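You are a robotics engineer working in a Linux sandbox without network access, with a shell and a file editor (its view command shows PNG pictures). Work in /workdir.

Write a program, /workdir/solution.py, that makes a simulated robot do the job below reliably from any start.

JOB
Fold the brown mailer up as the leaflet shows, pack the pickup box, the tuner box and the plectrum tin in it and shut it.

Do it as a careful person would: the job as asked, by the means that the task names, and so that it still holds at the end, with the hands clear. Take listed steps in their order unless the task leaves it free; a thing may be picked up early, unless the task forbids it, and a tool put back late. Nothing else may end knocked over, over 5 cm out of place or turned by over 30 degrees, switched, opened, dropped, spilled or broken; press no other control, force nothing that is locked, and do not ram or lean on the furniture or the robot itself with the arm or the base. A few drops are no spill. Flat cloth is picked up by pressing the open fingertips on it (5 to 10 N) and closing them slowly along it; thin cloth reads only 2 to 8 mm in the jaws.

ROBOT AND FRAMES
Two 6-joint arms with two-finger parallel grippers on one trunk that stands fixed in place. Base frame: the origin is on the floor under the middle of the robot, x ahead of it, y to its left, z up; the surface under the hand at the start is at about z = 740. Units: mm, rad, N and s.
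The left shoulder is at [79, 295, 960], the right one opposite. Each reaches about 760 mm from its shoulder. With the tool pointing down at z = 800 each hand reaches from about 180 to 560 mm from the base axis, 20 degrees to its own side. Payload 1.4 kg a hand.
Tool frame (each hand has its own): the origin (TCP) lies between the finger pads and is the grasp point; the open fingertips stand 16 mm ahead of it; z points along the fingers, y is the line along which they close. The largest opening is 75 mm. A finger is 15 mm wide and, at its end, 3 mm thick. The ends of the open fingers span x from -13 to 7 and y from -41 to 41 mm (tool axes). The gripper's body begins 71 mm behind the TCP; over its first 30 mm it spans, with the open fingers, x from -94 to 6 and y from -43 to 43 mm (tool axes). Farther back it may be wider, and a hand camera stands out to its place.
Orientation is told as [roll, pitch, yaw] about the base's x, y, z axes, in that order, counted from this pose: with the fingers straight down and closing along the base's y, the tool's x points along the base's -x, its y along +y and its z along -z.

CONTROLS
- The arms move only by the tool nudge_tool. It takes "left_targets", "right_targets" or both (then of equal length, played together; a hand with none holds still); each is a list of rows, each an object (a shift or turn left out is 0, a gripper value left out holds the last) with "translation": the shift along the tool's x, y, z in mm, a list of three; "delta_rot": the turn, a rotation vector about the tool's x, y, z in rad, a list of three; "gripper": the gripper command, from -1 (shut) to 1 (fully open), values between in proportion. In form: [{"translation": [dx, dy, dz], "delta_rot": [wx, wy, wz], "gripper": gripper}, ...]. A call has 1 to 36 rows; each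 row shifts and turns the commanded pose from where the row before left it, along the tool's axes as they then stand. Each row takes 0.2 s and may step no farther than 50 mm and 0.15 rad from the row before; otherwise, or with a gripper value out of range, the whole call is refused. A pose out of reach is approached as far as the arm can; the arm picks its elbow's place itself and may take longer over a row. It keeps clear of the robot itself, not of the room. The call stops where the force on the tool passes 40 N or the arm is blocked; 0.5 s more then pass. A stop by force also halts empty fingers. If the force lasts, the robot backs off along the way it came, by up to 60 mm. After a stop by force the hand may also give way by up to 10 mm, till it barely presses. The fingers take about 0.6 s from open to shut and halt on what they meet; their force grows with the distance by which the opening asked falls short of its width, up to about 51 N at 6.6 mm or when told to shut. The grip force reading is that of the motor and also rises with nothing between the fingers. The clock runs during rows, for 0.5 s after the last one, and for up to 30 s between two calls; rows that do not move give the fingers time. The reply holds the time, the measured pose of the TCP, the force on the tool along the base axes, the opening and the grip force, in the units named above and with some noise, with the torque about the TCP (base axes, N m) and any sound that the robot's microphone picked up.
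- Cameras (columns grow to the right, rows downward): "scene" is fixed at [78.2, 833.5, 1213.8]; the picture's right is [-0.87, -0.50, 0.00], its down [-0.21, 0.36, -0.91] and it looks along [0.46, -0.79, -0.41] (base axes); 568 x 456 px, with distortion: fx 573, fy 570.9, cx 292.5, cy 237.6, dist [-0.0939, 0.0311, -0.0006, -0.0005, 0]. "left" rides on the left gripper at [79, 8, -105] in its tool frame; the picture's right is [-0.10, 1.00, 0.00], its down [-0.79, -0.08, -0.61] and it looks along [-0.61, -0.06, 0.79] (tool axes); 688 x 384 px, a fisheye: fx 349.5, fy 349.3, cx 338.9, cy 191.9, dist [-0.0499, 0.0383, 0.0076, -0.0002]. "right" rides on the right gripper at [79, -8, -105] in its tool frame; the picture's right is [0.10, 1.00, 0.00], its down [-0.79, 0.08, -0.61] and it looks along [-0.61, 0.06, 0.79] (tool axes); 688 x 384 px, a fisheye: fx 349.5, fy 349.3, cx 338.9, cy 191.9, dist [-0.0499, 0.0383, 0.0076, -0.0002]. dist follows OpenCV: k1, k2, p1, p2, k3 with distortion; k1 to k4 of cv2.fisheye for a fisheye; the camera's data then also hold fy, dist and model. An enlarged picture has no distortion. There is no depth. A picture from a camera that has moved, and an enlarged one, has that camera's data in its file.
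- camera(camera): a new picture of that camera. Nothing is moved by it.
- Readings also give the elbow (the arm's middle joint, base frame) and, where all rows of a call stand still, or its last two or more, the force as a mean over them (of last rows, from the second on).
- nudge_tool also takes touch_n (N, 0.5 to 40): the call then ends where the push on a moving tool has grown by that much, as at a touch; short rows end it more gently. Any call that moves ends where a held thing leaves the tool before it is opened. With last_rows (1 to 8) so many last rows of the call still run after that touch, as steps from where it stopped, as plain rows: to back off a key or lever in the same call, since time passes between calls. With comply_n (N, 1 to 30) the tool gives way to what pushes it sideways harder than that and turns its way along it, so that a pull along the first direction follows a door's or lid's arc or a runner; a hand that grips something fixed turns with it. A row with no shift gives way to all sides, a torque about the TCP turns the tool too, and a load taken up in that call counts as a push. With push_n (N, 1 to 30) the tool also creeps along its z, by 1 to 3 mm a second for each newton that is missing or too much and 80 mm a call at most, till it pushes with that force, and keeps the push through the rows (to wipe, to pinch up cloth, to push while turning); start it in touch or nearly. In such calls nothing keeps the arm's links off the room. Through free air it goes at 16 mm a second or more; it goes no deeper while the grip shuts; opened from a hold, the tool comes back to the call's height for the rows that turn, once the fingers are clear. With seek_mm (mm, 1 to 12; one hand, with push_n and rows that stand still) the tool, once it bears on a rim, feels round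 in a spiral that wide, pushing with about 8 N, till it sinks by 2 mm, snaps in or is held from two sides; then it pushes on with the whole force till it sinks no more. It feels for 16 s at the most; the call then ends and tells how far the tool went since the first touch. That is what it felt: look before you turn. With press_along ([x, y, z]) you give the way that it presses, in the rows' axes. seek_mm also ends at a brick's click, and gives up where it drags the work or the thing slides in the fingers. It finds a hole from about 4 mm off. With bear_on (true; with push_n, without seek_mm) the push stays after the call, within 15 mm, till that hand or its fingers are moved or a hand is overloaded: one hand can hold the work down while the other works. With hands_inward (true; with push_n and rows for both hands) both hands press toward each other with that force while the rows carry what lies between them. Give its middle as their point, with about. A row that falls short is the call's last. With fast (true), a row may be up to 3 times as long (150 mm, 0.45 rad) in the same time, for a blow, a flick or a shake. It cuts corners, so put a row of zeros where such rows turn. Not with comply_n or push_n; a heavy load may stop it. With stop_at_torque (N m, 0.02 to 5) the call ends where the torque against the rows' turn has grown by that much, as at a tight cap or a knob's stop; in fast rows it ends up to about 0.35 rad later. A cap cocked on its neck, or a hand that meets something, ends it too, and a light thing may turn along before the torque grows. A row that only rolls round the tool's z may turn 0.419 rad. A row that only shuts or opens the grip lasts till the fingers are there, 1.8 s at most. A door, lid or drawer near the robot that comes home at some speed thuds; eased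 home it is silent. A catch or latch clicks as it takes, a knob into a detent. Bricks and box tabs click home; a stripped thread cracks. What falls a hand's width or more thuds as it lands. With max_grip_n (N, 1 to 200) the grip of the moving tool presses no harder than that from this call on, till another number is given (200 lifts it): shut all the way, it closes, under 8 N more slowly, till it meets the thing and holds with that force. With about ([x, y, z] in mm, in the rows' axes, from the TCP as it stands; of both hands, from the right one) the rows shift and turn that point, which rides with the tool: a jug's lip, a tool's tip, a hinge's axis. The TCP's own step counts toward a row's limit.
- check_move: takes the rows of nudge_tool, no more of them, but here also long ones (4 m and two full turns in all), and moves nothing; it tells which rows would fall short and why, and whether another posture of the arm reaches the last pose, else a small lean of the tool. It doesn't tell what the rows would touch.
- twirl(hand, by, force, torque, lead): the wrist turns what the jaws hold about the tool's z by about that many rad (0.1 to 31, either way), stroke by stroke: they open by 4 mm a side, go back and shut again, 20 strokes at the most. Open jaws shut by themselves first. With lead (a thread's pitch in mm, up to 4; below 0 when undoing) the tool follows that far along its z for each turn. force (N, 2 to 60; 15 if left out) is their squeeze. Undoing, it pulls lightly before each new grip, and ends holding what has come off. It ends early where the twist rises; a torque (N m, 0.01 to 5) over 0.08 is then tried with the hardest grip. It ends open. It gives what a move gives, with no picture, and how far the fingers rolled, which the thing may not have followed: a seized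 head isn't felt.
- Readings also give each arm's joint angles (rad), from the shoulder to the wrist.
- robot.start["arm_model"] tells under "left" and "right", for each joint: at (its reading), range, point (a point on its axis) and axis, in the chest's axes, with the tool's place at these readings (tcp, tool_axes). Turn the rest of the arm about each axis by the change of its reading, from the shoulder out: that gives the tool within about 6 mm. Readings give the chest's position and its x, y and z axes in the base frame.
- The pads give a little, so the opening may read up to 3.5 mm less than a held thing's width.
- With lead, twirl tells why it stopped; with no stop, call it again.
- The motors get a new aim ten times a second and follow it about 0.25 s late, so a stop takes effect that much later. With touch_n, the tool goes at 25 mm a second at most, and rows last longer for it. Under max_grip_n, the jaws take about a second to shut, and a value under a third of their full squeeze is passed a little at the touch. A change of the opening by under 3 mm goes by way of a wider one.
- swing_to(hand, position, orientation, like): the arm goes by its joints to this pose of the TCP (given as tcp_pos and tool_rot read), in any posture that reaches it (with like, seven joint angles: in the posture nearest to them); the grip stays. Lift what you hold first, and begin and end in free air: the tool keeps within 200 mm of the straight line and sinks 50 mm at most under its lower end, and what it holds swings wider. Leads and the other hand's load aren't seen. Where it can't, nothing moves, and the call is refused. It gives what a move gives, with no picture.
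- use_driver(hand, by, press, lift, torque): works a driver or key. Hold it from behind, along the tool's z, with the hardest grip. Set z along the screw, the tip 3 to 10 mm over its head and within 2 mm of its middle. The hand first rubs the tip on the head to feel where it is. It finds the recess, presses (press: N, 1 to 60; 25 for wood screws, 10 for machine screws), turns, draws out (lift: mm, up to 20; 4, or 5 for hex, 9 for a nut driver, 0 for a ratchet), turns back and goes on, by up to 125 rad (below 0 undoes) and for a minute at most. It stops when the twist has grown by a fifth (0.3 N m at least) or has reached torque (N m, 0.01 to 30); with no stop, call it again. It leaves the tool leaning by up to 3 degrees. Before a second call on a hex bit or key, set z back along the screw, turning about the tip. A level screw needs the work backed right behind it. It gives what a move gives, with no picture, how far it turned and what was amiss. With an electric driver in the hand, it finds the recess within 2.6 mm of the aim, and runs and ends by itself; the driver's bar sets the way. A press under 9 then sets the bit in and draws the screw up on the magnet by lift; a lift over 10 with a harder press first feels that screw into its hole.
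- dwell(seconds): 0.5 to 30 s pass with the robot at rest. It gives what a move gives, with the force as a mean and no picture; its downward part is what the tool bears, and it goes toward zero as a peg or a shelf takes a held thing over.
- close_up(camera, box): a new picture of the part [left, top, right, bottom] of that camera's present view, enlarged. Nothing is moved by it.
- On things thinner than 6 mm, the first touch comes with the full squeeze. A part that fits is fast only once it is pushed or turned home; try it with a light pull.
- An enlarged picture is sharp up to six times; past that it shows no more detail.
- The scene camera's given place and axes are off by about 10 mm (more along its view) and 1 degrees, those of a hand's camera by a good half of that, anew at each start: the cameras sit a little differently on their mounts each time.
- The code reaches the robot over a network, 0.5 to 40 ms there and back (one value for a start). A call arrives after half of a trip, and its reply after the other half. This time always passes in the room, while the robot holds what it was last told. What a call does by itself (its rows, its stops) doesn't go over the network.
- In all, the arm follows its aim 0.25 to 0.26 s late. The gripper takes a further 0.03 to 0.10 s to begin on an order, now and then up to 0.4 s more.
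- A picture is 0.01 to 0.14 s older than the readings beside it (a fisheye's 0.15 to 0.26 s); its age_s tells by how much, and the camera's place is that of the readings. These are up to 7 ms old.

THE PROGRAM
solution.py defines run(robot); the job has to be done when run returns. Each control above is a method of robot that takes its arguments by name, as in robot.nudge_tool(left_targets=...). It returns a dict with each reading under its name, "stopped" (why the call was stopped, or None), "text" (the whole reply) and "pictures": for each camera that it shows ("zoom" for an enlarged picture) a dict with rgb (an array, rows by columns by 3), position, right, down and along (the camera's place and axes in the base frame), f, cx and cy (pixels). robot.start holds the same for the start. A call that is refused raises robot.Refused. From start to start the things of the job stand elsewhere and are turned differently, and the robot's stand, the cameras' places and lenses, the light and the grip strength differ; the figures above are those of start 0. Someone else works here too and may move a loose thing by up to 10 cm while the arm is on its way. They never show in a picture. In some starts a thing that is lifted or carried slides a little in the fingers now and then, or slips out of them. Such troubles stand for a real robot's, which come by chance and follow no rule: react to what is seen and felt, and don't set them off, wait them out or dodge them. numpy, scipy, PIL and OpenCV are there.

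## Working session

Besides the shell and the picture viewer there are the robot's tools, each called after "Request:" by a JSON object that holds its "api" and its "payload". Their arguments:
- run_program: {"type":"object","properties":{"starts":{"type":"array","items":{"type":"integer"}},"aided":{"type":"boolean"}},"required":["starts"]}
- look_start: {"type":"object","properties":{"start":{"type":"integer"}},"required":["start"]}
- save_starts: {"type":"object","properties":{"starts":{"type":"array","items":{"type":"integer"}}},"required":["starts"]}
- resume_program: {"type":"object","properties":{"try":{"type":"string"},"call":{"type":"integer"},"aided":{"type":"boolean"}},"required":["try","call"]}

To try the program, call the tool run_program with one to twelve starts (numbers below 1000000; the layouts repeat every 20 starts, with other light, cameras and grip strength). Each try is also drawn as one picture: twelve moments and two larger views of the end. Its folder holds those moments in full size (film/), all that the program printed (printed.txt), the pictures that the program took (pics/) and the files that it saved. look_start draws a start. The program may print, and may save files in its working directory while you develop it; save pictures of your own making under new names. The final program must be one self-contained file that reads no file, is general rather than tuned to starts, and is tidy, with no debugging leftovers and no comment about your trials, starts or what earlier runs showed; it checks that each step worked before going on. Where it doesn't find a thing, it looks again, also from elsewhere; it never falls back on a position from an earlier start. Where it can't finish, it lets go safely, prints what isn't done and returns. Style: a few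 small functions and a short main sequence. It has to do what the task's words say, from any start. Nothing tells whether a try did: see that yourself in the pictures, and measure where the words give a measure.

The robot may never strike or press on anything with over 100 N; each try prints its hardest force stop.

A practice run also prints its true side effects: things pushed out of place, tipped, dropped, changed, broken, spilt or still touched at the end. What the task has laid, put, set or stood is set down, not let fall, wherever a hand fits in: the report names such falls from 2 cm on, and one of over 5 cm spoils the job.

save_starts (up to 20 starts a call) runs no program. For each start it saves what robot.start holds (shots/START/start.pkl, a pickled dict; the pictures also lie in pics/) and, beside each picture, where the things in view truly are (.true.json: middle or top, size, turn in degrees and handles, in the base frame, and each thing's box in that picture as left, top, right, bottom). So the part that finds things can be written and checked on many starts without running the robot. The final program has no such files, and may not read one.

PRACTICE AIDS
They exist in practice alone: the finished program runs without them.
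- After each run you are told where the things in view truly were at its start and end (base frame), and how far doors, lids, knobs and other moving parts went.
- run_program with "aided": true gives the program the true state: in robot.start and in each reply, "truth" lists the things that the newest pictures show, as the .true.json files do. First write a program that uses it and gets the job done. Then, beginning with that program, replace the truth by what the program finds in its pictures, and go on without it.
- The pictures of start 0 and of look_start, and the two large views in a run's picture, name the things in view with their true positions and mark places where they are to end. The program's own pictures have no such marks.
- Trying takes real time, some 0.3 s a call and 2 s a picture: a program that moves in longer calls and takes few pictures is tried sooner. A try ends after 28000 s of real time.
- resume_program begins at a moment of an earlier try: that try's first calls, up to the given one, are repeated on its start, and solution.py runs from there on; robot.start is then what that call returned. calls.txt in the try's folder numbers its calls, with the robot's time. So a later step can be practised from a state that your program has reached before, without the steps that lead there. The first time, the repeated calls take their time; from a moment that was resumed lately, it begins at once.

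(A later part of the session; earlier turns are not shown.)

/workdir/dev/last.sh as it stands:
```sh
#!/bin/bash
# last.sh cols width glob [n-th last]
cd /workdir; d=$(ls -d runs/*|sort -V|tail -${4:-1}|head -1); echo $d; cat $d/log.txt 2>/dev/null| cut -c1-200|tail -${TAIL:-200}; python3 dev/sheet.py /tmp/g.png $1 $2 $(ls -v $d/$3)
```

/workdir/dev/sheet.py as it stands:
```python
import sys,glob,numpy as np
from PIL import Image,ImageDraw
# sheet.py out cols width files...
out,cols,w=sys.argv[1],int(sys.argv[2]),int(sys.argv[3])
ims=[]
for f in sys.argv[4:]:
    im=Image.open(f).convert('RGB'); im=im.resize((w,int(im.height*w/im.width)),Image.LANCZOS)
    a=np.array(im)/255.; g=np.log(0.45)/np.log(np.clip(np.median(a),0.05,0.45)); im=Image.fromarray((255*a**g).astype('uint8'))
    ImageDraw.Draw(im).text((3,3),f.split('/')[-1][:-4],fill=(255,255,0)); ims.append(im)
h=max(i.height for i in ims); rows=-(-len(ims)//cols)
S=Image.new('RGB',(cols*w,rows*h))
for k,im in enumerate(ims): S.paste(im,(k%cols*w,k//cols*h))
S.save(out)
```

```bash
cd /workdir; dev/last.sh 4 350 's*.png'
```

```text
runs/060_start4
resumed 222
[223] r:-52,-200,126 e-7,-4,-4 F-1,0,-0 w36 bm@387,48,741,2,0
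[225]lid held l:63,68,115 e-0,0,0 F-0,0,0 w2 bm@386,48,742,2,0
[226]behind r:94,-17,218 e2,-2,1 F0,-0,-0 w0 
[228]f10 r:67,-14,216 e-2,1,-4 F-1,-2,-1 w0 l:66,69,115 e3,1,0 F-3,0,1 w2 bm@387,50,742,0,0 llw=2 tf=10 l=3
[229]f35 r:53,-15,214 e6,-0,-1 F6,0,3 w0 l:66,68,115 e2,0,0 F-2,2,1 w2 bm@385,50,742,-2,0 tf=18
[230]f60 r:45,-15,212 e15,-1,10 F7,0,5 w0 l:64,67,115 e1,-1,0 F-4,1,0 w2 bm@384,50,742,-2,0 tf=24
[231]f80 r:45,-13,202 e23,1,15 F4,1,4 w0 l:64,66,115 e0,-2,0 F-1,2,2 w2 bm@384,50,741,-2,0 tf=31
[232]f98 r:48,-11,192 e29,4,21 F4,1,5 w0 l:63,66,115 e-1,-2,0 F-4,0,1 w2 bm@384,49,741,-1,0 tf=37
[233]off r:48,-163,214 e-1,2,-4 F4,1,1 w0 l:62,65,115 e-2,-3,0 F-1,0,1 w2 bm@382,45,742,0,0 l=0 tf=15
[234] r:-49,-192,130 e-4,3,-0 F0,-0,0 w0 bm@385,44,742,1,0
[235]behind r:107,-116,115 e4,-2,-1 F1,1,0 w40 
[237]w10 r:78,-113,119 e-4,2,1 F-4,0,-1 w40 rlw=17
[238]w40 r:66,-107,121 e-1,2,1 F5,-0,-2 w45 bm@383,45,742,0,0 rlw=37
[239]w70 r:57,-92,121 e1,-1,0 F5,-1,-1 w55 bm@382,46,742,0,0 rlw=69
[240]w100 r:53,-71,121 e1,-0,-0 F1,-1,-0 w52 bm@384,46,742,1,0 rlw=103
[241]w120 r:47,-58,120 e-4,0,-1 F-2,-2,-1 w42 rlw=121
[242]w140 r:51,-52,122 e-3,-4,0 F-2,-1,1 w31 bm@386,46,742,1,0 rlw=134
[243]w160 r:57,-44,120 e-1,-3,-0 F0,-1,0 w18 bm@385,47,742,1,1 rlw=157
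[244]squeezed r:59,-44,120 e-3,-5,-0 F-1,-3,0 w6 bm@384,48,742,0,0 rlw=172
   N 58.0
[246] l:71,135,179 e2,-4,-3 F-3,-1,0 w40 bm@386,55,742,-1,0
[247]behind l:103,112,110 e-1,-2,-6 F1,0,-1 w40 
[249]w10 l:84,113,120 e1,-2,2 F4,1,-0 w40 bm@384,56,742,-1,1 llw=13
[250]w40 l:74,111,121 e7,2,1 F4,2,-1 w45 bm@378,55,742,0,1 llw=19
[251]w70 l:72,101,123 e15,10,2 F4,5,-2 w54 bm@370,52,742,2,0 llw=22
[252]w100 l:74,86,124 e21,15,3 F4,7,-0 w52 bm@369,49,742,2,0 llw=25
[253]w120 l:74,75,124 e21,16,3 F4,7,0 w41 bm@369,48,742,2,0 llw=30
[254]w140 l:74,67,123 e19,18,3 F3,8,1 w31 bm@370,48,742,2,1 llw=36
[255]w160 l:77,55,125 e18,14,4 F3,3,0 w17 bm@371,48,742,1,0 llw=16
[256]squeezed l:75,49,124 e13,11,4 F0,3,1 w0 bm@376,49,742,0,0 llw=15
   N 44.6
[257]off l:66,140,126 e2,-1,6 F-2,-1,-0 w55 r:62,-140,122 e-3,2,2 F-2,1,0 w55 bm@362,43,741,24,0 rlw=104
[261]stop l:58,27,8 e-1,2,-1 F1,-0,-1 w0 bm@362,40,741,24,0
[262] r:53,12,214 e-1,2,-0 F-3,-1,-0 w0 bm@363,40,741,25,0
[264]s92 r:18,8,189 e-4,-1,-7 F4,1,0 w0 
[265]s105 r:-10,6,163 e-3,-3,-9 F3,0,1 w0 
[266]s120 r:-26,5,134 e-0,-5,-5 F1,1,0 w0 
[268]s132 r:-26,7,114 e5,-3,-1 F2,-0,0 w0 
[269]s145 r:-23,9,105 e11,-1,9 F1,-1,2 w0 
[271]s158 r:-31,8,87 e9,-2,8 F-0,-0,1 w0 
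[273]off r:-61,8,91 e1,-1,-1 F2,0,-1 w0 
[274]over r:-25,-0,129 e-0,-0,-1 F-3,-1,-1 w0 bm@362,40,741,25,0
[276]pressed r:-44,-7,62 e-8,-6,-9 F-2,-0,0 w0 
[278]off r:-36,-2,146 e0,-2,-4 F-1,-1,-1 w0 
[279] l:78,160,106 e-1,0,-3 F1,-0,-0 w0 bm@366,39,741,23,0
```

View /tmp/g.png

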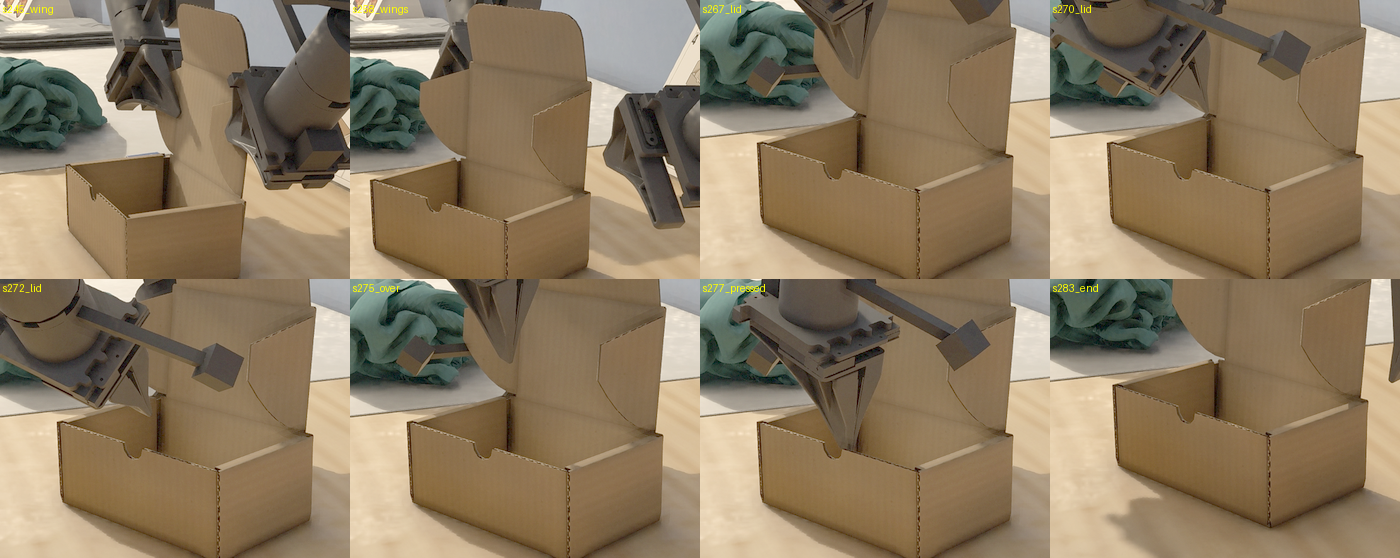

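```bash
cd /workdir; wc -l src/* dev/*.py; cat dev/mk.sh; cat dev/last.sh
```

```text
  102 src/a_geometry.py
  197 src/b_arms.py
   37 src/c_model.py
   55 src/c_views.py
  148 src/d_blank.py
  281 src/e_fold.py
   77 src/g_lid.py
   68 dev/clear.py
  101 dev/devlib.py
   13 dev/e1.py
   17 dev/e10.py
   16 dev/e11.py
   19 dev/e12.py
   17 dev/e13.py
   17 dev/e14.py
    6 dev/e15.py
   22 dev/e16.py
   10 dev/e17.py
    3 dev/e18.py
   19 dev/e19.py
   29 dev/e2.py
   13 dev/e20.py
   15 dev/e21.py
    8 dev/e22.py
   11 dev/e23.py
   23 dev/e3.py
   22 dev/e4.py
   11 dev/e5.py
   13 dev/e6.py
   15 dev/e7.py
   14 dev/e8.py
   21 dev/e9.py
   34 dev/fake.py
   43 dev/kin.py
   26 dev/lay.py
  104 dev/lib0.py
   15 dev/off.py
   13 dev/sheet.py
   19 dev/t1.py
   16 dev/t2.py
   30 dev/t3.py
   11 dev/t4.py
   29 dev/t5.py
   81 dev/vis.py
 1841 total
#!/bin/bash
cd /workdir; cat src/[a-y]_*.py dev/devlib.py dev/$1.py > solution.py; python3 -m py_compile solution.py
#!/bin/bash
# last.sh cols width glob [n-th last]
cd /workdir; d=$(ls -d runs/*|sort -V|tail -${4:-1}|head -1); echo $d; cat $d/log.txt 2>/dev/null| cut -c1-200|tail -${TAIL:-200}; python3 dev/sheet.py /tmp/g.png $1 $2 $(ls -v $d/$3)
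```

```bash
cd /workdir; cat src/a_geometry.py src/b_arms.py src/c_model.py
```

```text
"""Fold a roll-end mailer, pack three things in it and shut it.

Lengths are in mm and angles in degrees, but for the joints (rad).
Box axes: u toward the lid, v to the left, w up, from the table under the middle of the floor.
"""
import re

import cv2
import numpy as np
from scipy.optimize import least_squares
from scipy.spatial.transform import Rotation

TABLE = 740.0
LEFT, RIGHT = 1, -1
NAME = {LEFT: 'left', RIGHT: 'right'}
TIP = np.array([0, 0, 16.0])


class Failed(Exception):
    """A step could not be done."""


# ---------------------------------------------------------------- geometry

def vec(*values):
    return np.array(values, float)


def unit(v):
    return np.asarray(v, float) / np.linalg.norm(v)


def rotation(rotvec):
    return cv2.Rodrigues(np.asarray(rotvec, float))[0]


def rotvec(R):
    return Rotation.from_matrix(R).as_rotvec()


def turn(axis, degrees):
    return rotation(unit(axis) * np.radians(degrees))


def frame(R=np.eye(3), p=(0, 0, 0)):
    T = np.eye(4)
    T[:3, :3], T[:3, 3] = R, p
    return T


def offset(x):
    """The small move with shift x[:3] and rotation vector x[3:]."""
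    return frame(rotation(x[3:6]), x[:3])


def hinge(point, axis, degrees):
    R = turn(axis, degrees)
    return frame(R, point - R @ point)


def apply(T, points):
    return np.asarray(points, float) @ T[:3, :3].T + T[:3, 3]


def inverse(T):
    return frame(T[:3, :3].T, -T[:3, :3].T @ T[:3, 3])


def on_table(x, y, yaw):
    return frame(turn((0, 0, 1), yaw), (x, y, TABLE))


def pointing(fingers, camera):
    """Tool axes with the fingers along the first direction and the camera toward the second."""
    z = unit(fingers)
    x = unit(camera - z * np.dot(camera, z))
    return np.stack([x, np.cross(z, x), z], 1)


def tool(place, R, point=TIP):
    """The tool pose that brings a point of the tool to a place."""
    return frame(R, place - R @ point)


def blend(A, B, share):
    R = A[:3, :3] @ rotation(share * rotvec(A[:3, :3].T @ B[:3, :3]))
    return frame(R, A[:3, 3] + share * (B[:3, 3] - A[:3, 3]))


def gap(A, B):
    """Distance and angle (rad) between two poses."""
    return np.linalg.norm(A[:3, 3] - B[:3, 3]), np.linalg.norm(rotvec(A[:3, :3].T @ B[:3, :3]))


def cos(degrees):
    return np.cos(np.radians(degrees))


def sin(degrees):
    return np.sin(np.radians(degrees))


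# ---------------------------------------------------------------- arms

class Arm:
    """One arm: its model, its errors (joint offsets, base, camera mount) and its present aim."""
    JOINTS = [0, 1, 3, 4, 5, 6]
    STIFFNESS = vec(80, 80, 80, 10, 10, 10) * 1000
    SPREAD = np.r_[[.012] * 3, [.04] * 3, [10] * 3, [.005] * 3, [5] * 3, [.009] * 3]

    def __init__(self, side, start):
        self.side, self.name = side, NAME[side]
        model, chest = start['arm_model'][self.name], vec(*start['chest position'])
        self.at, limits, points, axes = (np.array(model[k])[self.JOINTS] for k in ('at', 'range', 'point', 'axis'))
        self.range = (limits + [.045, -.045]).T
        self.range[0, 2] = .45
        self.points, self.axes = points + chest, axes / np.linalg.norm(axes, axis=1)[:, None]
        self.home = frame(Rotation.from_matrix(np.array(model['tool_axes']).T).as_matrix(), model['tcp'] + chest)
        self.errors = np.zeros(18)
        self.read(start)
        self.opening = self.width
        self.relax()

    def relax(self):
        self.aim, self.sent, self.push = self.joints, np.r_[self.joints, self.opening], np.zeros(3)

    def chain(self, joints):
        """The tool pose as the robot reckons it, and the joints' points and axes."""
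        R, t, points, axes = np.eye(3), np.zeros(3), [], []
        for point, axis, angle in zip(self.points, self.axes, joints - self.at):
            points.append(R @ point + t)
            axes.append(R @ axis)
            R = R @ rotation(axis * angle)
            t = points[-1] - R @ point
        return frame(R, t) @ self.home, np.array(points), np.array(axes)

    def solve(self, T, joints, limits=(-np.inf, np.inf)):
        """The joint angles near the given ones for a reckoned pose, and the miss that is left."""
        for _ in range(40):
            now, points, axes = self.chain(joints)
            miss = np.r_[T[:3, 3] - now[:3, 3], 150 * rotvec(T[:3, :3] @ now[:3, :3].T)]
            J = np.vstack([np.cross(axes, now[:3, 3] - points).T, 150 * axes.T])
            wanted = joints + 1e-6 * np.sign(J.T @ miss)
            J *= np.clip(wanted, *limits) == wanted
            step = np.linalg.solve(J.T @ J + (4 + np.linalg.norm(miss) * 20) * np.eye(6), J.T @ miss)
            if abs(step).max() < 3e-5:
                break
            joints = np.clip(joints + step * min(1, .4 / abs(step).max()), *limits)
        return joints, np.linalg.norm(miss)

    def base(self, errors):
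        shoulder = frame(p=self.points[0])
        return shoulder @ offset(errors[6:12]) @ inverse(shoulder)

    def true_pose(self, joints, errors=None):
        errors = self.errors if errors is None else errors
        return self.base(errors) @ self.chain(joints + errors[:6])[0]

    def true_camera(self, joints, given, errors=None):
        errors = self.errors if errors is None else errors
        mount = frame(p=(79, 0, -105))
        in_tool = mount @ offset(errors[12:]) @ inverse(mount) @ inverse(self.chain(joints)[0]) @ given
        return self.true_pose(joints, errors) @ in_tool

    def joints_for(self, T, near=None):
        near = self.aim if near is None else near
        joints, miss = self.solve(inverse(self.base(self.errors)) @ T, near + self.errors[:6], self.range + self.errors[:6])
        return joints - self.errors[:6], miss

    def reaches(self, *poses):
        joints = self.at
        for T in poses:
            joints, miss = self.joints_for(T, joints)
            if miss > 1:
                return False
        return True

    def read(self, reply):
        R = Rotation.from_euler('xyz', reply[self.name + '_tool_rot']).as_matrix() * [-1, 1, -1]
        rough = np.array(reply[self.name + '_joint angles'])[self.JOINTS]
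        self.joints = self.solve(frame(R, reply[self.name + '_tcp_pos']), rough)[0]
        self.width = reply[self.name + '_grip_width']
        self.force = vec(*reply[self.name + '_ft_force'])

    @property
    def pose(self):
        return self.true_pose(self.joints)

    @property
    def goal(self):
        return self.true_pose(self.aim)

    def leg(self, waypoint):
        """Pose, force and opening before and after a waypoint."""
        before = [self.goal, self.push, self.opening]
        after = list(before)
        for part in waypoint if isinstance(waypoint, tuple) else (waypoint,):
            after[2 - np.ndim(part)] = part
        return before, after

    def head_for(self, T, push, opening):
        """Aim at a true pose; gives the joints and the opening to ask for, so that the fingertips push with a force there."""
        self.aim, miss = self.joints_for(T)
        if miss > 2: far(self.name, T[:3, 3], miss, self.aim)
        if miss > 30 and not S.get('fake'):
            raise Failed(f'the {self.name} hand cannot reach {T[:3, 3].round()}')
        self.push, self.opening = push, opening
        pose, points, axes = self.chain(self.aim)
        give = np.cross(axes, apply(pose, TIP) - points) @ push / self.STIFFNESS
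        return np.r_[np.clip(self.aim + give, *self.range), opening]

    def row(self, target):
        step = inverse(self.chain(self.sent[:6])[0]) @ self.chain(target[:6])[0]
        self.sent = target
        return {'translation': step[:3, 3].tolist(), 'delta_rot': rotvec(step[:3, :3]).tolist(),
                'gripper': float(np.clip(target[6] / 37.5 - 1, -1, 1))}


class Rig:
    """Both arms and the cameras, in true coordinates."""

    def __init__(self, robot):
        self.robot = robot
        self.arms = {side: Arm(side, robot.start) for side in NAME}
        self.reply = robot.start

    def __getitem__(self, side):
        return self.arms[side]

    def take(self, reply):
        self.reply = reply
        for arm in self.arms.values():
            arm.read(reply)

    def move(self, paths, step=40, rest=0, free=False, **options):
        """Play paths {side: [waypoint, ...]} together.

        A waypoint is a pose, an opening, a force to push with, or a tuple of these; what it leaves out stays.
        """
        plan = []
        for k in range(max(map(len, paths.values()))):
            legs = {self[side]: self[side].leg(path[k] if k < len(path) else ()) for side, path in paths.items()}
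            count = max(self.steps(a[0], b[0], step, np.linalg.norm(a[1] - b[1]) * 2) for a, b in legs.values())
            for share in np.arange(1, count + 1) / count:
                plan.append({arm: arm.head_for(blend(a[0], b[0], share), *(x + share * (y - x) for x, y in zip(a[1:], b[1:])))
                             for arm, (a, b) in legs.items()})
        done = self.play(plan + plan[-1:] * (rest + free), **options)
        for side in paths if free else ():
            self[side].sent = np.r_[self[side].joints, self[side].opening]
        return done

    def play(self, plan, **options):
        """Send a plan, a list of {arm: joints and opening}; False if a pose was out of reach."""
        pressing = {arm: arm.sent for arm in self.arms.values() if arm.push.any()}
        while plan:
            plan = self.in_rows(plan)
            rows = {arm.name + '_targets': [arm.row(entry[arm]) for entry in plan[:36]] for arm in plan[0]}
            self.take(self.robot.nudge_tool(**rows, **options))
            stop = self.reply['stopped']
            if stop and 'left the tool' in stop:
                for arm in self.arms.values():
                    arm.sent = np.r_[arm.joints, arm.opening]
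                first = {**pressing, **{arm: arm.sent for arm in plan[0]}}
                plan = self.in_rows([first], 12) + [{**first, **entry} for entry in plan[int(re.search(r'row (\d+)', stop)[1]):] or plan[-1:]]
            elif stop:
                for arm in self.arms.values():
                    arm.relax()
                raise Failed(stop)
            elif 'out of reach' in self.reply['text']:
                for arm in plan[0]:
                    arm.relax()
                if S.get('strict'): raise Failed('out of reach')
                return False
            else:
                plan = plan[36:]
        return True

    def in_rows(self, plan, step=44):
        """The plan with no step longer than a row may be."""
        rows = [{arm: arm.sent for arm in plan[0]}]
        for entry in plan:
            before = rows[-1]
            count = max(self.steps(arm.chain(before[arm][:6])[0], arm.chain(entry[arm][:6])[0], step) for arm in entry)
            rows += [{arm: before[arm] + (entry[arm] - before[arm]) * k / count for arm in entry} for k in range(1, count + 1)]
        return rows[1:]

    @staticmethod
    def steps(A, B, step, more=0):
        distance, angle = gap(A, B)
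        return max(1, int(np.ceil(max((distance + more) / step, angle * 320 / min(step * 2.5, max(step, 40))))))

    def go(self, side, *path, **options):
        return self.move({side: path}, **options)

    def look(self, side):
        """A picture from a hand's camera."""
        return View(self.robot.camera(camera=NAME[side])['pictures'][NAME[side]], self[side])




# ---------------------------------------------------------------- the mailer

def mirrored(half):
    return half + [(u, -v) for u, v in half[::-1]]


def mailer_panels():
    """Each panel of the flat blank: what it hangs on, a point of its crease, the way it runs from there, and its outline."""
    ear = [(54.5, 84.5), (54.5, 128), (58.5, 132), (101, 132), (115.5, 109), (117, 84.5)]
    panels = {'floor': (None, None, None, mirrored([(-51.5, 88), (51.5, 88)])),
              'front': ('floor', (-51.5, 0), (-1, 0), mirrored([(-119, 85), (-51.5, 85)])),
              'back': ('floor', (51.5, 0), (1, 0), mirrored([(51.5, 85), (119.3, 85)])),
              'lid': ('back', (119.3, 0), (1, 0), mirrored([(119.3, 77.1), (218.9, 77.1)])),
              'flap': ('lid', (218.9, 0), (1, 0), mirrored([(218.9, 72.3), (263, 72.3), (275, 66), (280.5, 55)]))}
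    halves = {'front ear': ('front', 84.5, [(-u, v) for u, v in ear]), 'back ear': ('back', 84.5, ear),
              'outer': ('floor', 88, [(-52.5, 88), (-52.5, 156), (52.5, 156), (52.5, 88)]),
              'top': ('{} outer', 156, [(-50, 156), (-50, 163), (50, 163), (50, 156)]),
              'inner': ('{} top', 163, [(-48.3, 163), (-45.5, 229), (45.5, 229), (48.3, 163)]),
              'wing': ('lid', 77.1, [(122, 77.1), (127.5, 97), (140.5, 115), (163, 135.5), (191, 135.5), (211, 77.1)])}
    for side, name in NAME.items():
        for part, (parent, v, outline) in halves.items():
            panels[f'{name} {part}'] = parent.format(name), (0, side * v), (0, side), [(u, side * v) for u, v in outline]
    return panels


PANELS = mailer_panels()


def folded(angles):
    """The move that takes each panel from the flat blank to its place, in the box's axes."""
    moves = {'floor': np.eye(4)}
    for name, (parent, point, way, _) in PANELS.items():
        if parent:
            moves[name] = moves[parent] @ hinge(vec(*point, 1.5), (way[1], -way[0], 0), angles.get(name, 0))
    return moves
```

```bash
cd /workdir; cat src/e_fold.py
```

```text
# ---------------------------------------------------------------- folding

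CARD = 3.0
DOWN, FREE = vec(0, 0, -1), np.zeros(3)


def leaning(side, inward=0, ahead=0, camera=(-1, 0, 0)):
    """Tool axes (box axes) for a hand on one side, its fingers slanting inward and toward the lid."""
    return pointing(vec(np.tan(np.radians(ahead)), -side * np.tan(np.radians(inward)), -1), vec(*camera) * (1, side, 1))


def lowest_tip(R, opening):
    """The corner of the fingertips that is nearest to the table."""
    corners = vec(*[(x, y * (opening / 2 + 2), 16) for x in (-7, 3) for y in (-1, 1)])
    heights = corners @ R[2]
    return corners[heights < heights.min() + .5].mean(0)


def lowest_pad(R, opening):
    """The lowest point of the edge that ends the lower finger's pad."""
    corners = vec(*[(x, y * opening / 2, 16) for x in (-7, 3) for y in (-1, 1)])
    heights = corners @ R[2]
    return corners[heights < heights.min() + .5].mean(0)


class Crease:
    """A hinge in the box's axes: its middle, the way that its panel runs when unfolded, and the way that it rises."""

    def __init__(self, middle, flat, rising=(0, 0, 1)):
        self.middle, self.flat, self.rising = vec(*middle), vec(*flat), vec(*rising)

    def along(self, angle):
        return self.flat * cos(angle) + self.rising * sin(angle)

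    def at(self, angle, reach, v=0, behind=CARD / 2):
        """A point on the panel's outer face, shifted by v to the left."""
        return self.middle + reach * self.along(angle) - behind * self.along(angle + 90) + (0, v, 0)

    def force(self, angle, onward):
        return onward * self.along(angle + 90)

    def turned(self, box, angle):
        """The move of the room that turns the panel by an angle."""
        return box @ hinge(self.middle, np.cross(self.flat, self.rising), angle) @ inverse(box)


FRONT, BACK = Crease((-51.5, 0, 1.5), (-1, 0, 0)), Crease((51.5, 0, 1.5), (1, 0, 0))


class Hand:
    """A hand that works on the box with one point of its fingers, in the box's axes."""

    def __init__(self, rig, side, box, R, point=TIP):
        self.rig, self.side, self.box, self.R, self.point = rig, side, box, R, vec(*point)

    def at(self, place, force=FREE, R=None):
        return self.box @ tool(vec(*place), self.R if R is None else R, self.point), self.box[:3, :3] @ force

    def go(self, *path, **options):
        return self.rig.go(self.side, *path, **options)

    @property
    def place(self):
        return apply(inverse(self.box) @ self.rig[self.side].pose, self.point)


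def hold_down(rig, side, box, place, inward=25, ahead=0, opening=0, force=21, brace=FREE, entry=None):
    """Press the fingertips on the card, so that the other hand can work on it; gives the way out again.

    The hand comes down at u = entry, leaning away from the lid, whose top edge its wrist would meet.
    """
    R, tilted = leaning(side, inward, ahead, (0, 1, 0)), leaning(side, inward, 16, (0, 1, 0))
    hand, over = Hand(rig, side, box, R, lowest_tip(R, opening)), (place[0] if entry is None else entry, place[1])
    way = [(*hand.at((*over, 105), R=tilted), 0), (*hand.at((*over, 16), R=tilted), 0), (*hand.at((*place, 13)), opening)]
    hand.go(*way)
    hand.go(hand.at((*place, CARD - 1)), force * DOWN, force * DOWN + brace, step=10, tag='hold')
    return side, way[::-1]


def let_up(rig, hold):
    side, way = hold
    rig.go(side, FREE, step=12)
    rig.go(side, way[0], step=12)
    rig.go(side, *way[1:])


def carry(rig, side, moves, **options):
    """Take the hand through moves of the room, each counted from where the hand is now."""
    start = rig[side].goal
    return rig.go(side, *[move @ start for move in moves], **options)


def stand_by(rig, side, box):
    """Bring a working hand out to the side of the box."""
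    rig.go(side, box @ tool(vec(-45, side * 195, 130), leaning(side, 25, 10)), free=True)


def set_crease(rig):
    """A crease that is kept bent for a while springs back less."""
    rig.take(rig.robot.dwell(seconds=25))


def pinch_panel(rig, side, box, u, root, length, top):
    """Take hold of a flat panel's outer edge: one fingertip pushes against the edge and rises, lets go and slides under."""
    inward, edge = vec(0, -side, 0), vec(u, side * (root + length), 0)
    crease = Crease((u, side * root, CARD / 2), -inward)
    for lean, margin in ((45, 6), (50, 9), (42, 9), (48, 12)):
        R, start = leaning(side, lean), edge - margin * inward
        hand = Hand(rig, side, box, R, lowest_pad(R, 24))
        hand.go((*hand.at(start + (0, 0, 70)), 24), hand.at(start + (0, 0, 10)))
        peek(rig, side)
        hand.go(hand.at(start), 5 * DOWN, step=8)
        hand.go(2 * DOWN, hand.at(edge, 2 * DOWN + 3 * inward), hand.at(edge, 3 * DOWN + 8 * inward), step=1.5, tag='in')
        hand.go(*[hand.at(crease.at(angle, length, behind=0), np.interp(angle, (30, 60), (8, 4)) * inward)
                  for angle in np.linspace(0, top, 5)], step=6, tag='pried')
        hand.go(FREE, hand.at(crease.at(top, length + 15, side * top * .6)), hand.at(start + (0, 0, 6)), step=15, tag='let')
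        hand.go(hand.at(edge + 20 * inward + (0, 0, 6)), hand.at(crease.at(45, length - 20)), step=8)
        hand.point = TIP
        hand.go((*hand.at(crease.at(45, length - 20, behind=0), R=leaning(side, 45)), 0), step=3, rest=2, tag='pinch')
        if rig[side].width > 1:
            return
    raise Failed('a flat panel could not be lifted')


def pinch_wing(rig, side, box):
    holder = hold_down(rig, -side, box, (150, -side * 50), ahead=10, opening=20, force=22)
    pinch_panel(rig, side, box, 177, 77.1, 58.4, 35)
    let_up(rig, holder)


def start_walls(rig, side, box):
    """With a wing in the hand, bend the front and the back wall so far that a finger fits under each."""
    holder = hold_down(rig, -side, box, (-72, -side * 40), opening=20, force=18)
    carry(rig, side, [FRONT.turned(box, -angle) for angle in (10, 20, 30, 40, 28, 16)], step=20, tag='front')
    let_up(rig, holder)
    carry(rig, side, [FRONT.turned(box, angle) for angle in (8, 16)], step=20)
    holder = hold_down(rig, -side, box, (-25, -side * 30), opening=20)
    carry(rig, side, [BACK.turned(box, angle) for angle in (15, 30, 45, 58, 70, 58, 43, 28)], step=20, tag='back')
    let_up(rig, holder)


def push_back(rig, side, box, start, *stages):
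    """Push the back wall through stages (angle, reach, v, force) with the fingers' straight edge."""
    hand = Hand(rig, side, box, leaning(side, 45), (4, 0, 16))
    hand.go((*hand.at(BACK.at(start + 12, 130, side * 185)), 0), hand.at(BACK.at(start, 122, side * 160)),
            hand.at(BACK.at(start + 1, 122, side * 110)), step=25)
    hand.go(*[hand.at(BACK.at(angle, reach, side * v), BACK.force(angle, force)) for angle, reach, v, force in stages],
            step=12, rest=3, tag='back')
    if stages[-1][0] > 100:
        set_crease(rig)
    hand.go(*[hand.at(BACK.at(angle, 55, side * 66)) for angle in np.linspace(stages[-1][0] - 7, 68, 4)],
            hand.at(BACK.at(66, 55, side * 190) + (0, 0, 50)), step=20, tag='off')


def fold_back(rig, side, box):
    """Let the wing go and push the back wall far over, so that it springs back to upright."""
    holder = hold_down(rig, -side, box, (-31, 0), inward=20, ahead=44)
    rig.go(side, 20, rig[side].goal @ frame(p=(0, 0, -40)), step=15)
    push_back(rig, side, box, 20, (35, 118, 90, .5), (50, 108, 72, 1), (65, 90, 66, 1.3), (80, 68, 66, 2), (95, 56, 66, 2.5),
              (110, 55, 66, 3), (125, 55, 66, 3.5), (143, 55, 66, 6))
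    let_up(rig, holder)


def fold_front(rig, side, box):
    """Hook a finger under the front wall's edge and push the wall far over."""
    holder = hold_down(rig, -side, box, (29, -side * 8), inward=40, force=22, brace=vec(-3, 0, 0), entry=0)
    R = leaning(side, 30, 20, (0, 1, 0))
    hand = Hand(rig, side, box, R)

    def at(angle, reach, opening, v, force=FREE):
        hand.point = lowest_pad(R, opening)
        return *hand.at(FRONT.at(angle, reach, side * v), force), opening

    hand.go((*hand.at((-100, side * 110, 110)), 60), at(30, 85, 60, 24), at(4, 76, 60, 24))
    peek(rig, side)
    hand.go(at(4, 63, 60, 24, vec(4, 0, 0)), at(12, 61, 60, 24, vec(5, 0, 1)), at(25, 58, 55, 24, vec(5, 0, 1)),
            at(45, 55, 45, 30, vec(4, 0, 1)), step=8, tag='a45')
    hand.go(*[at(angle, 53, 24, v, FRONT.force(angle, force)) for angle, v, force in ((70, 48, 2.5), (95, 64, 2.5), (120, 70, 3), (143, 70, 6))],
            step=12, rest=3, tag='front')
    set_crease(rig)
    hand.go(at(135, 55, 24, 70), at(110, 58, 30, 70), at(90, 60, 30, 70), at(78, 62, 30, 70), at(78, 110, 30, 70), step=20, tag='off')
    let_up(rig, holder)


def hold_open(rig, side, box):
    """Hold the floor down with open fingers, which also keep the front and back walls from leaning in."""
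    return hold_down(rig, side, box, (0, side * 34), inward=30, opening=56, entry=4)


def hold_wall(rig, side, box, force=22):
    """Grip the front wall upright and press the box down by it; gives the way out again."""
    hand = Hand(rig, side, box, leaning(side, 42, 0, (0, 1, 0)))
    hand.go((*hand.at((-66, side * 80, 115)), 56), hand.at((-66, side * 40, 45)), step=30)
    hand.go((*hand.at((-56, side * 40, 44)), 24), (*hand.at((-51.5, side * 40, 44)), 0), step=6, rest=2, tag='grip')
    if rig[side].width < 1:
        raise Failed('the front wall is not in the fingers')
    hand.go(force * DOWN, step=10, tag='hold')
    return side, [(*hand.at((-54, side * 40, 44)), 36), hand.at((-56, side * 80, 115))]


def ear_hand(rig, side, box, wall):
    return Hand(rig, side, box, leaning(side, 33, 12, (-.25, -1, 0)) if wall is FRONT else leaning(side, 35, 0, (-.1, -1, 0)))


def fold_ear(rig, side, box, wall):
    """Push an ear round till it points into the box. The wall gives way to the push, first inward, then outward."""
    def ear(tilt):
        return Crease(wall.at(tilt, 32, side * 85, 0), (0, side, 0), wall.along(tilt + 90))

    hand = ear_hand(rig, side, box, wall)
    hand.go((*hand.at(ear(66).at(0, 85, behind=22) + (0, 0, 50)), 0), hand.at(ear(66).at(0, 60, behind=22) + (0, 0, 15)),
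            hand.at(ear(66).at(0, 33, behind=20) + (0, 0, 8)), step=30)
    peek(rig, side)
    for angle, tilt, force in ((10, 84, 1), (40, 86, 1.5), (70, 85, 1.7), (100, 78, 2), (125, 70, 2.5), (142, 64, 3.5)):
        hand.go(hand.at(ear(tilt).at(angle, 33, behind=4), ear(tilt).force(angle, force)), step=10, tag=f'e{angle}')
    set_crease(rig)
    hand.go(*[hand.at(ear(tilt).at(angle, 34, behind=4)) for angle, tilt in ((130, 66), (100, 70), (75, 70), (60, 70))],
            hand.at(ear(70).at(55, 34, side * 60, 4) + (0, 0, 30)), step=20, tag='off')


def right_walls(rig, side, box):
    """Push the front and the back wall upright again."""
    push_back(rig, side, box, 45, (60, 108, 72, .5), (72, 85, 66, 1), (82, 64, 66, 1.5), (92, 56, 66, 2))
    stand_by(rig, side, box)
    hand = ear_hand(rig, side, box, FRONT)
    outside = [hand.at(FRONT.at(60, 45, side * v, 16) + (0, 0, w)) for v, w in ((150, 50), (110, 5), (62, 5))]
    hand.go(*outside, step=30)
    hand.go(hand.at(FRONT.at(92, 45, side * 62, 4), FRONT.force(90, 2)), step=10, rest=2, tag='front')
    hand.go(*outside[::-1], step=30, tag='off')


def fold_side(rig, side, box):
    """Raise a side against the ears, roll its inner wall over them and squeeze it home."""
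    pinch_panel(rig, side, box, -26, 135, 94, 60)
    outer = Crease((-26, side * 88, 1.5), (0, side, 0))
    carry(rig, side, [outer.turned(box, angle) for angle in (15, 30, 45)], step=20, tag='carried')
    rig.go(side, 30, rig[side].goal @ frame(p=(0, 0, -45)), step=15, tag='released')
    hand = Hand(rig, side, box, leaning(side, 45), (0, 0, 16))
    hand.go((*hand.at(outer.at(45, 185)), 0), hand.at(outer.at(15, 160)), hand.at(outer.at(15, 100)), step=25, tag='under')
    hand.go(*[hand.at(outer.at(angle, 60, behind=4), outer.force(angle, 1.5), leaning(side, 45, ahead)) for angle, ahead in ((40, 10), (60, 20))], step=12, tag='s60')
    hand.go(*[hand.at(outer.at(angle, 60, behind=4), outer.force(angle, force), leaning(side, 40, 28)) for angle, force in ((75, 2), (90, 3))], step=12, tag='s90')
    shot(rig,'s90',(0,side*80,60),110)
    inner = Crease((-3, side * 85, 71), (0, 0, 1), (0, -side, 0))

    def at(angle, reach, opening, force, inward=0):
        hand.R = leaning(side, inward, 33)
        hand.point = vec(-2, -side * opening / 2, 16)
        return *hand.at(inner.at(angle, reach, behind=5), inner.force(angle, force)), opening

    hand.go(*[at(*stage) for stage in ((0, 48, 0, 1.5, 35), (30, 48, 30, 1.5, 20), (60, 48, 60, 2, 5), (90, 48, 68, 2), (110, 48, 62, 2),
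                                       (130, 48, 48, 2), (150, 42, 32, 1), (165, 32, 20, 0))], step=10, tag='rolled')
    lock_side(rig, side, box)


def lock_side(rig, side, box):
    """Squeeze the double wall near its top and rock the hand, which drags the inner wall down till its tab clicks."""
    hand, top = Hand(rig, side, box, leaning(side, 0, 33), (0, 0, 10)), vec(-8, side * 84.5, 59)
    hand.go((*hand.at(top), 16), step=6, tag='top')
    hand.go(5, rest=2, tag='squeeze'); ang(rig, side, 'squeezed')
    for lean in (-12, -18, -24):
        hand.go(hand.at(top, 2 * DOWN, leaning(side, lean, 33)), step=4, tag='x'); ang(rig, side, f'lean{lean}')
    hand.go(FREE, 30, step=10); ang(rig, side, 'open')
    hand.point = TIP
    hand.go(hand.at((-8, side * 84.5, 95)), 0, step=20)
    hand.go(hand.at((-8, side * 83, 71)), 10 * DOWN, step=6, tag='pressed'); ang(rig, side, 'pressed')
    hand.go(FREE, hand.at((-20, side * 84.5, 110)), step=15, tag='off'); ang(rig, side, 'off')
    shot(rig,'side',(0,0,50),130)


def flatten_wing(rig, side, box):
    """Squeeze a wing flat with the lid, and stand the back wall upright by it."""
    def at(angle, out, behind):
        R = turn((0, 1, 0), angle - 90).T @ leaning(side, 45, 0, (0, -1, 0))
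        return hand.at(BACK.at(angle, 112 + out, side * (70 + out), behind), R=R)

    hand = Hand(rig, side, box, None)
    hand.go((*at(80, 75, -12), 75), at(80, 0, -12), step=30, tag='around')
    peek(rig, side)
    hand.go((*at(88, 0, 0), 20), (*at(92, 0, 0), 0), step=8, rest=2, tag='flat')
    rig.take(rig.robot.dwell(seconds=15)); shot(rig,'flat',(30,side*70,100),130)
    hand.go((*at(86, 0, 0), 40), at(86, 75, 0), step=20, tag='off')
```

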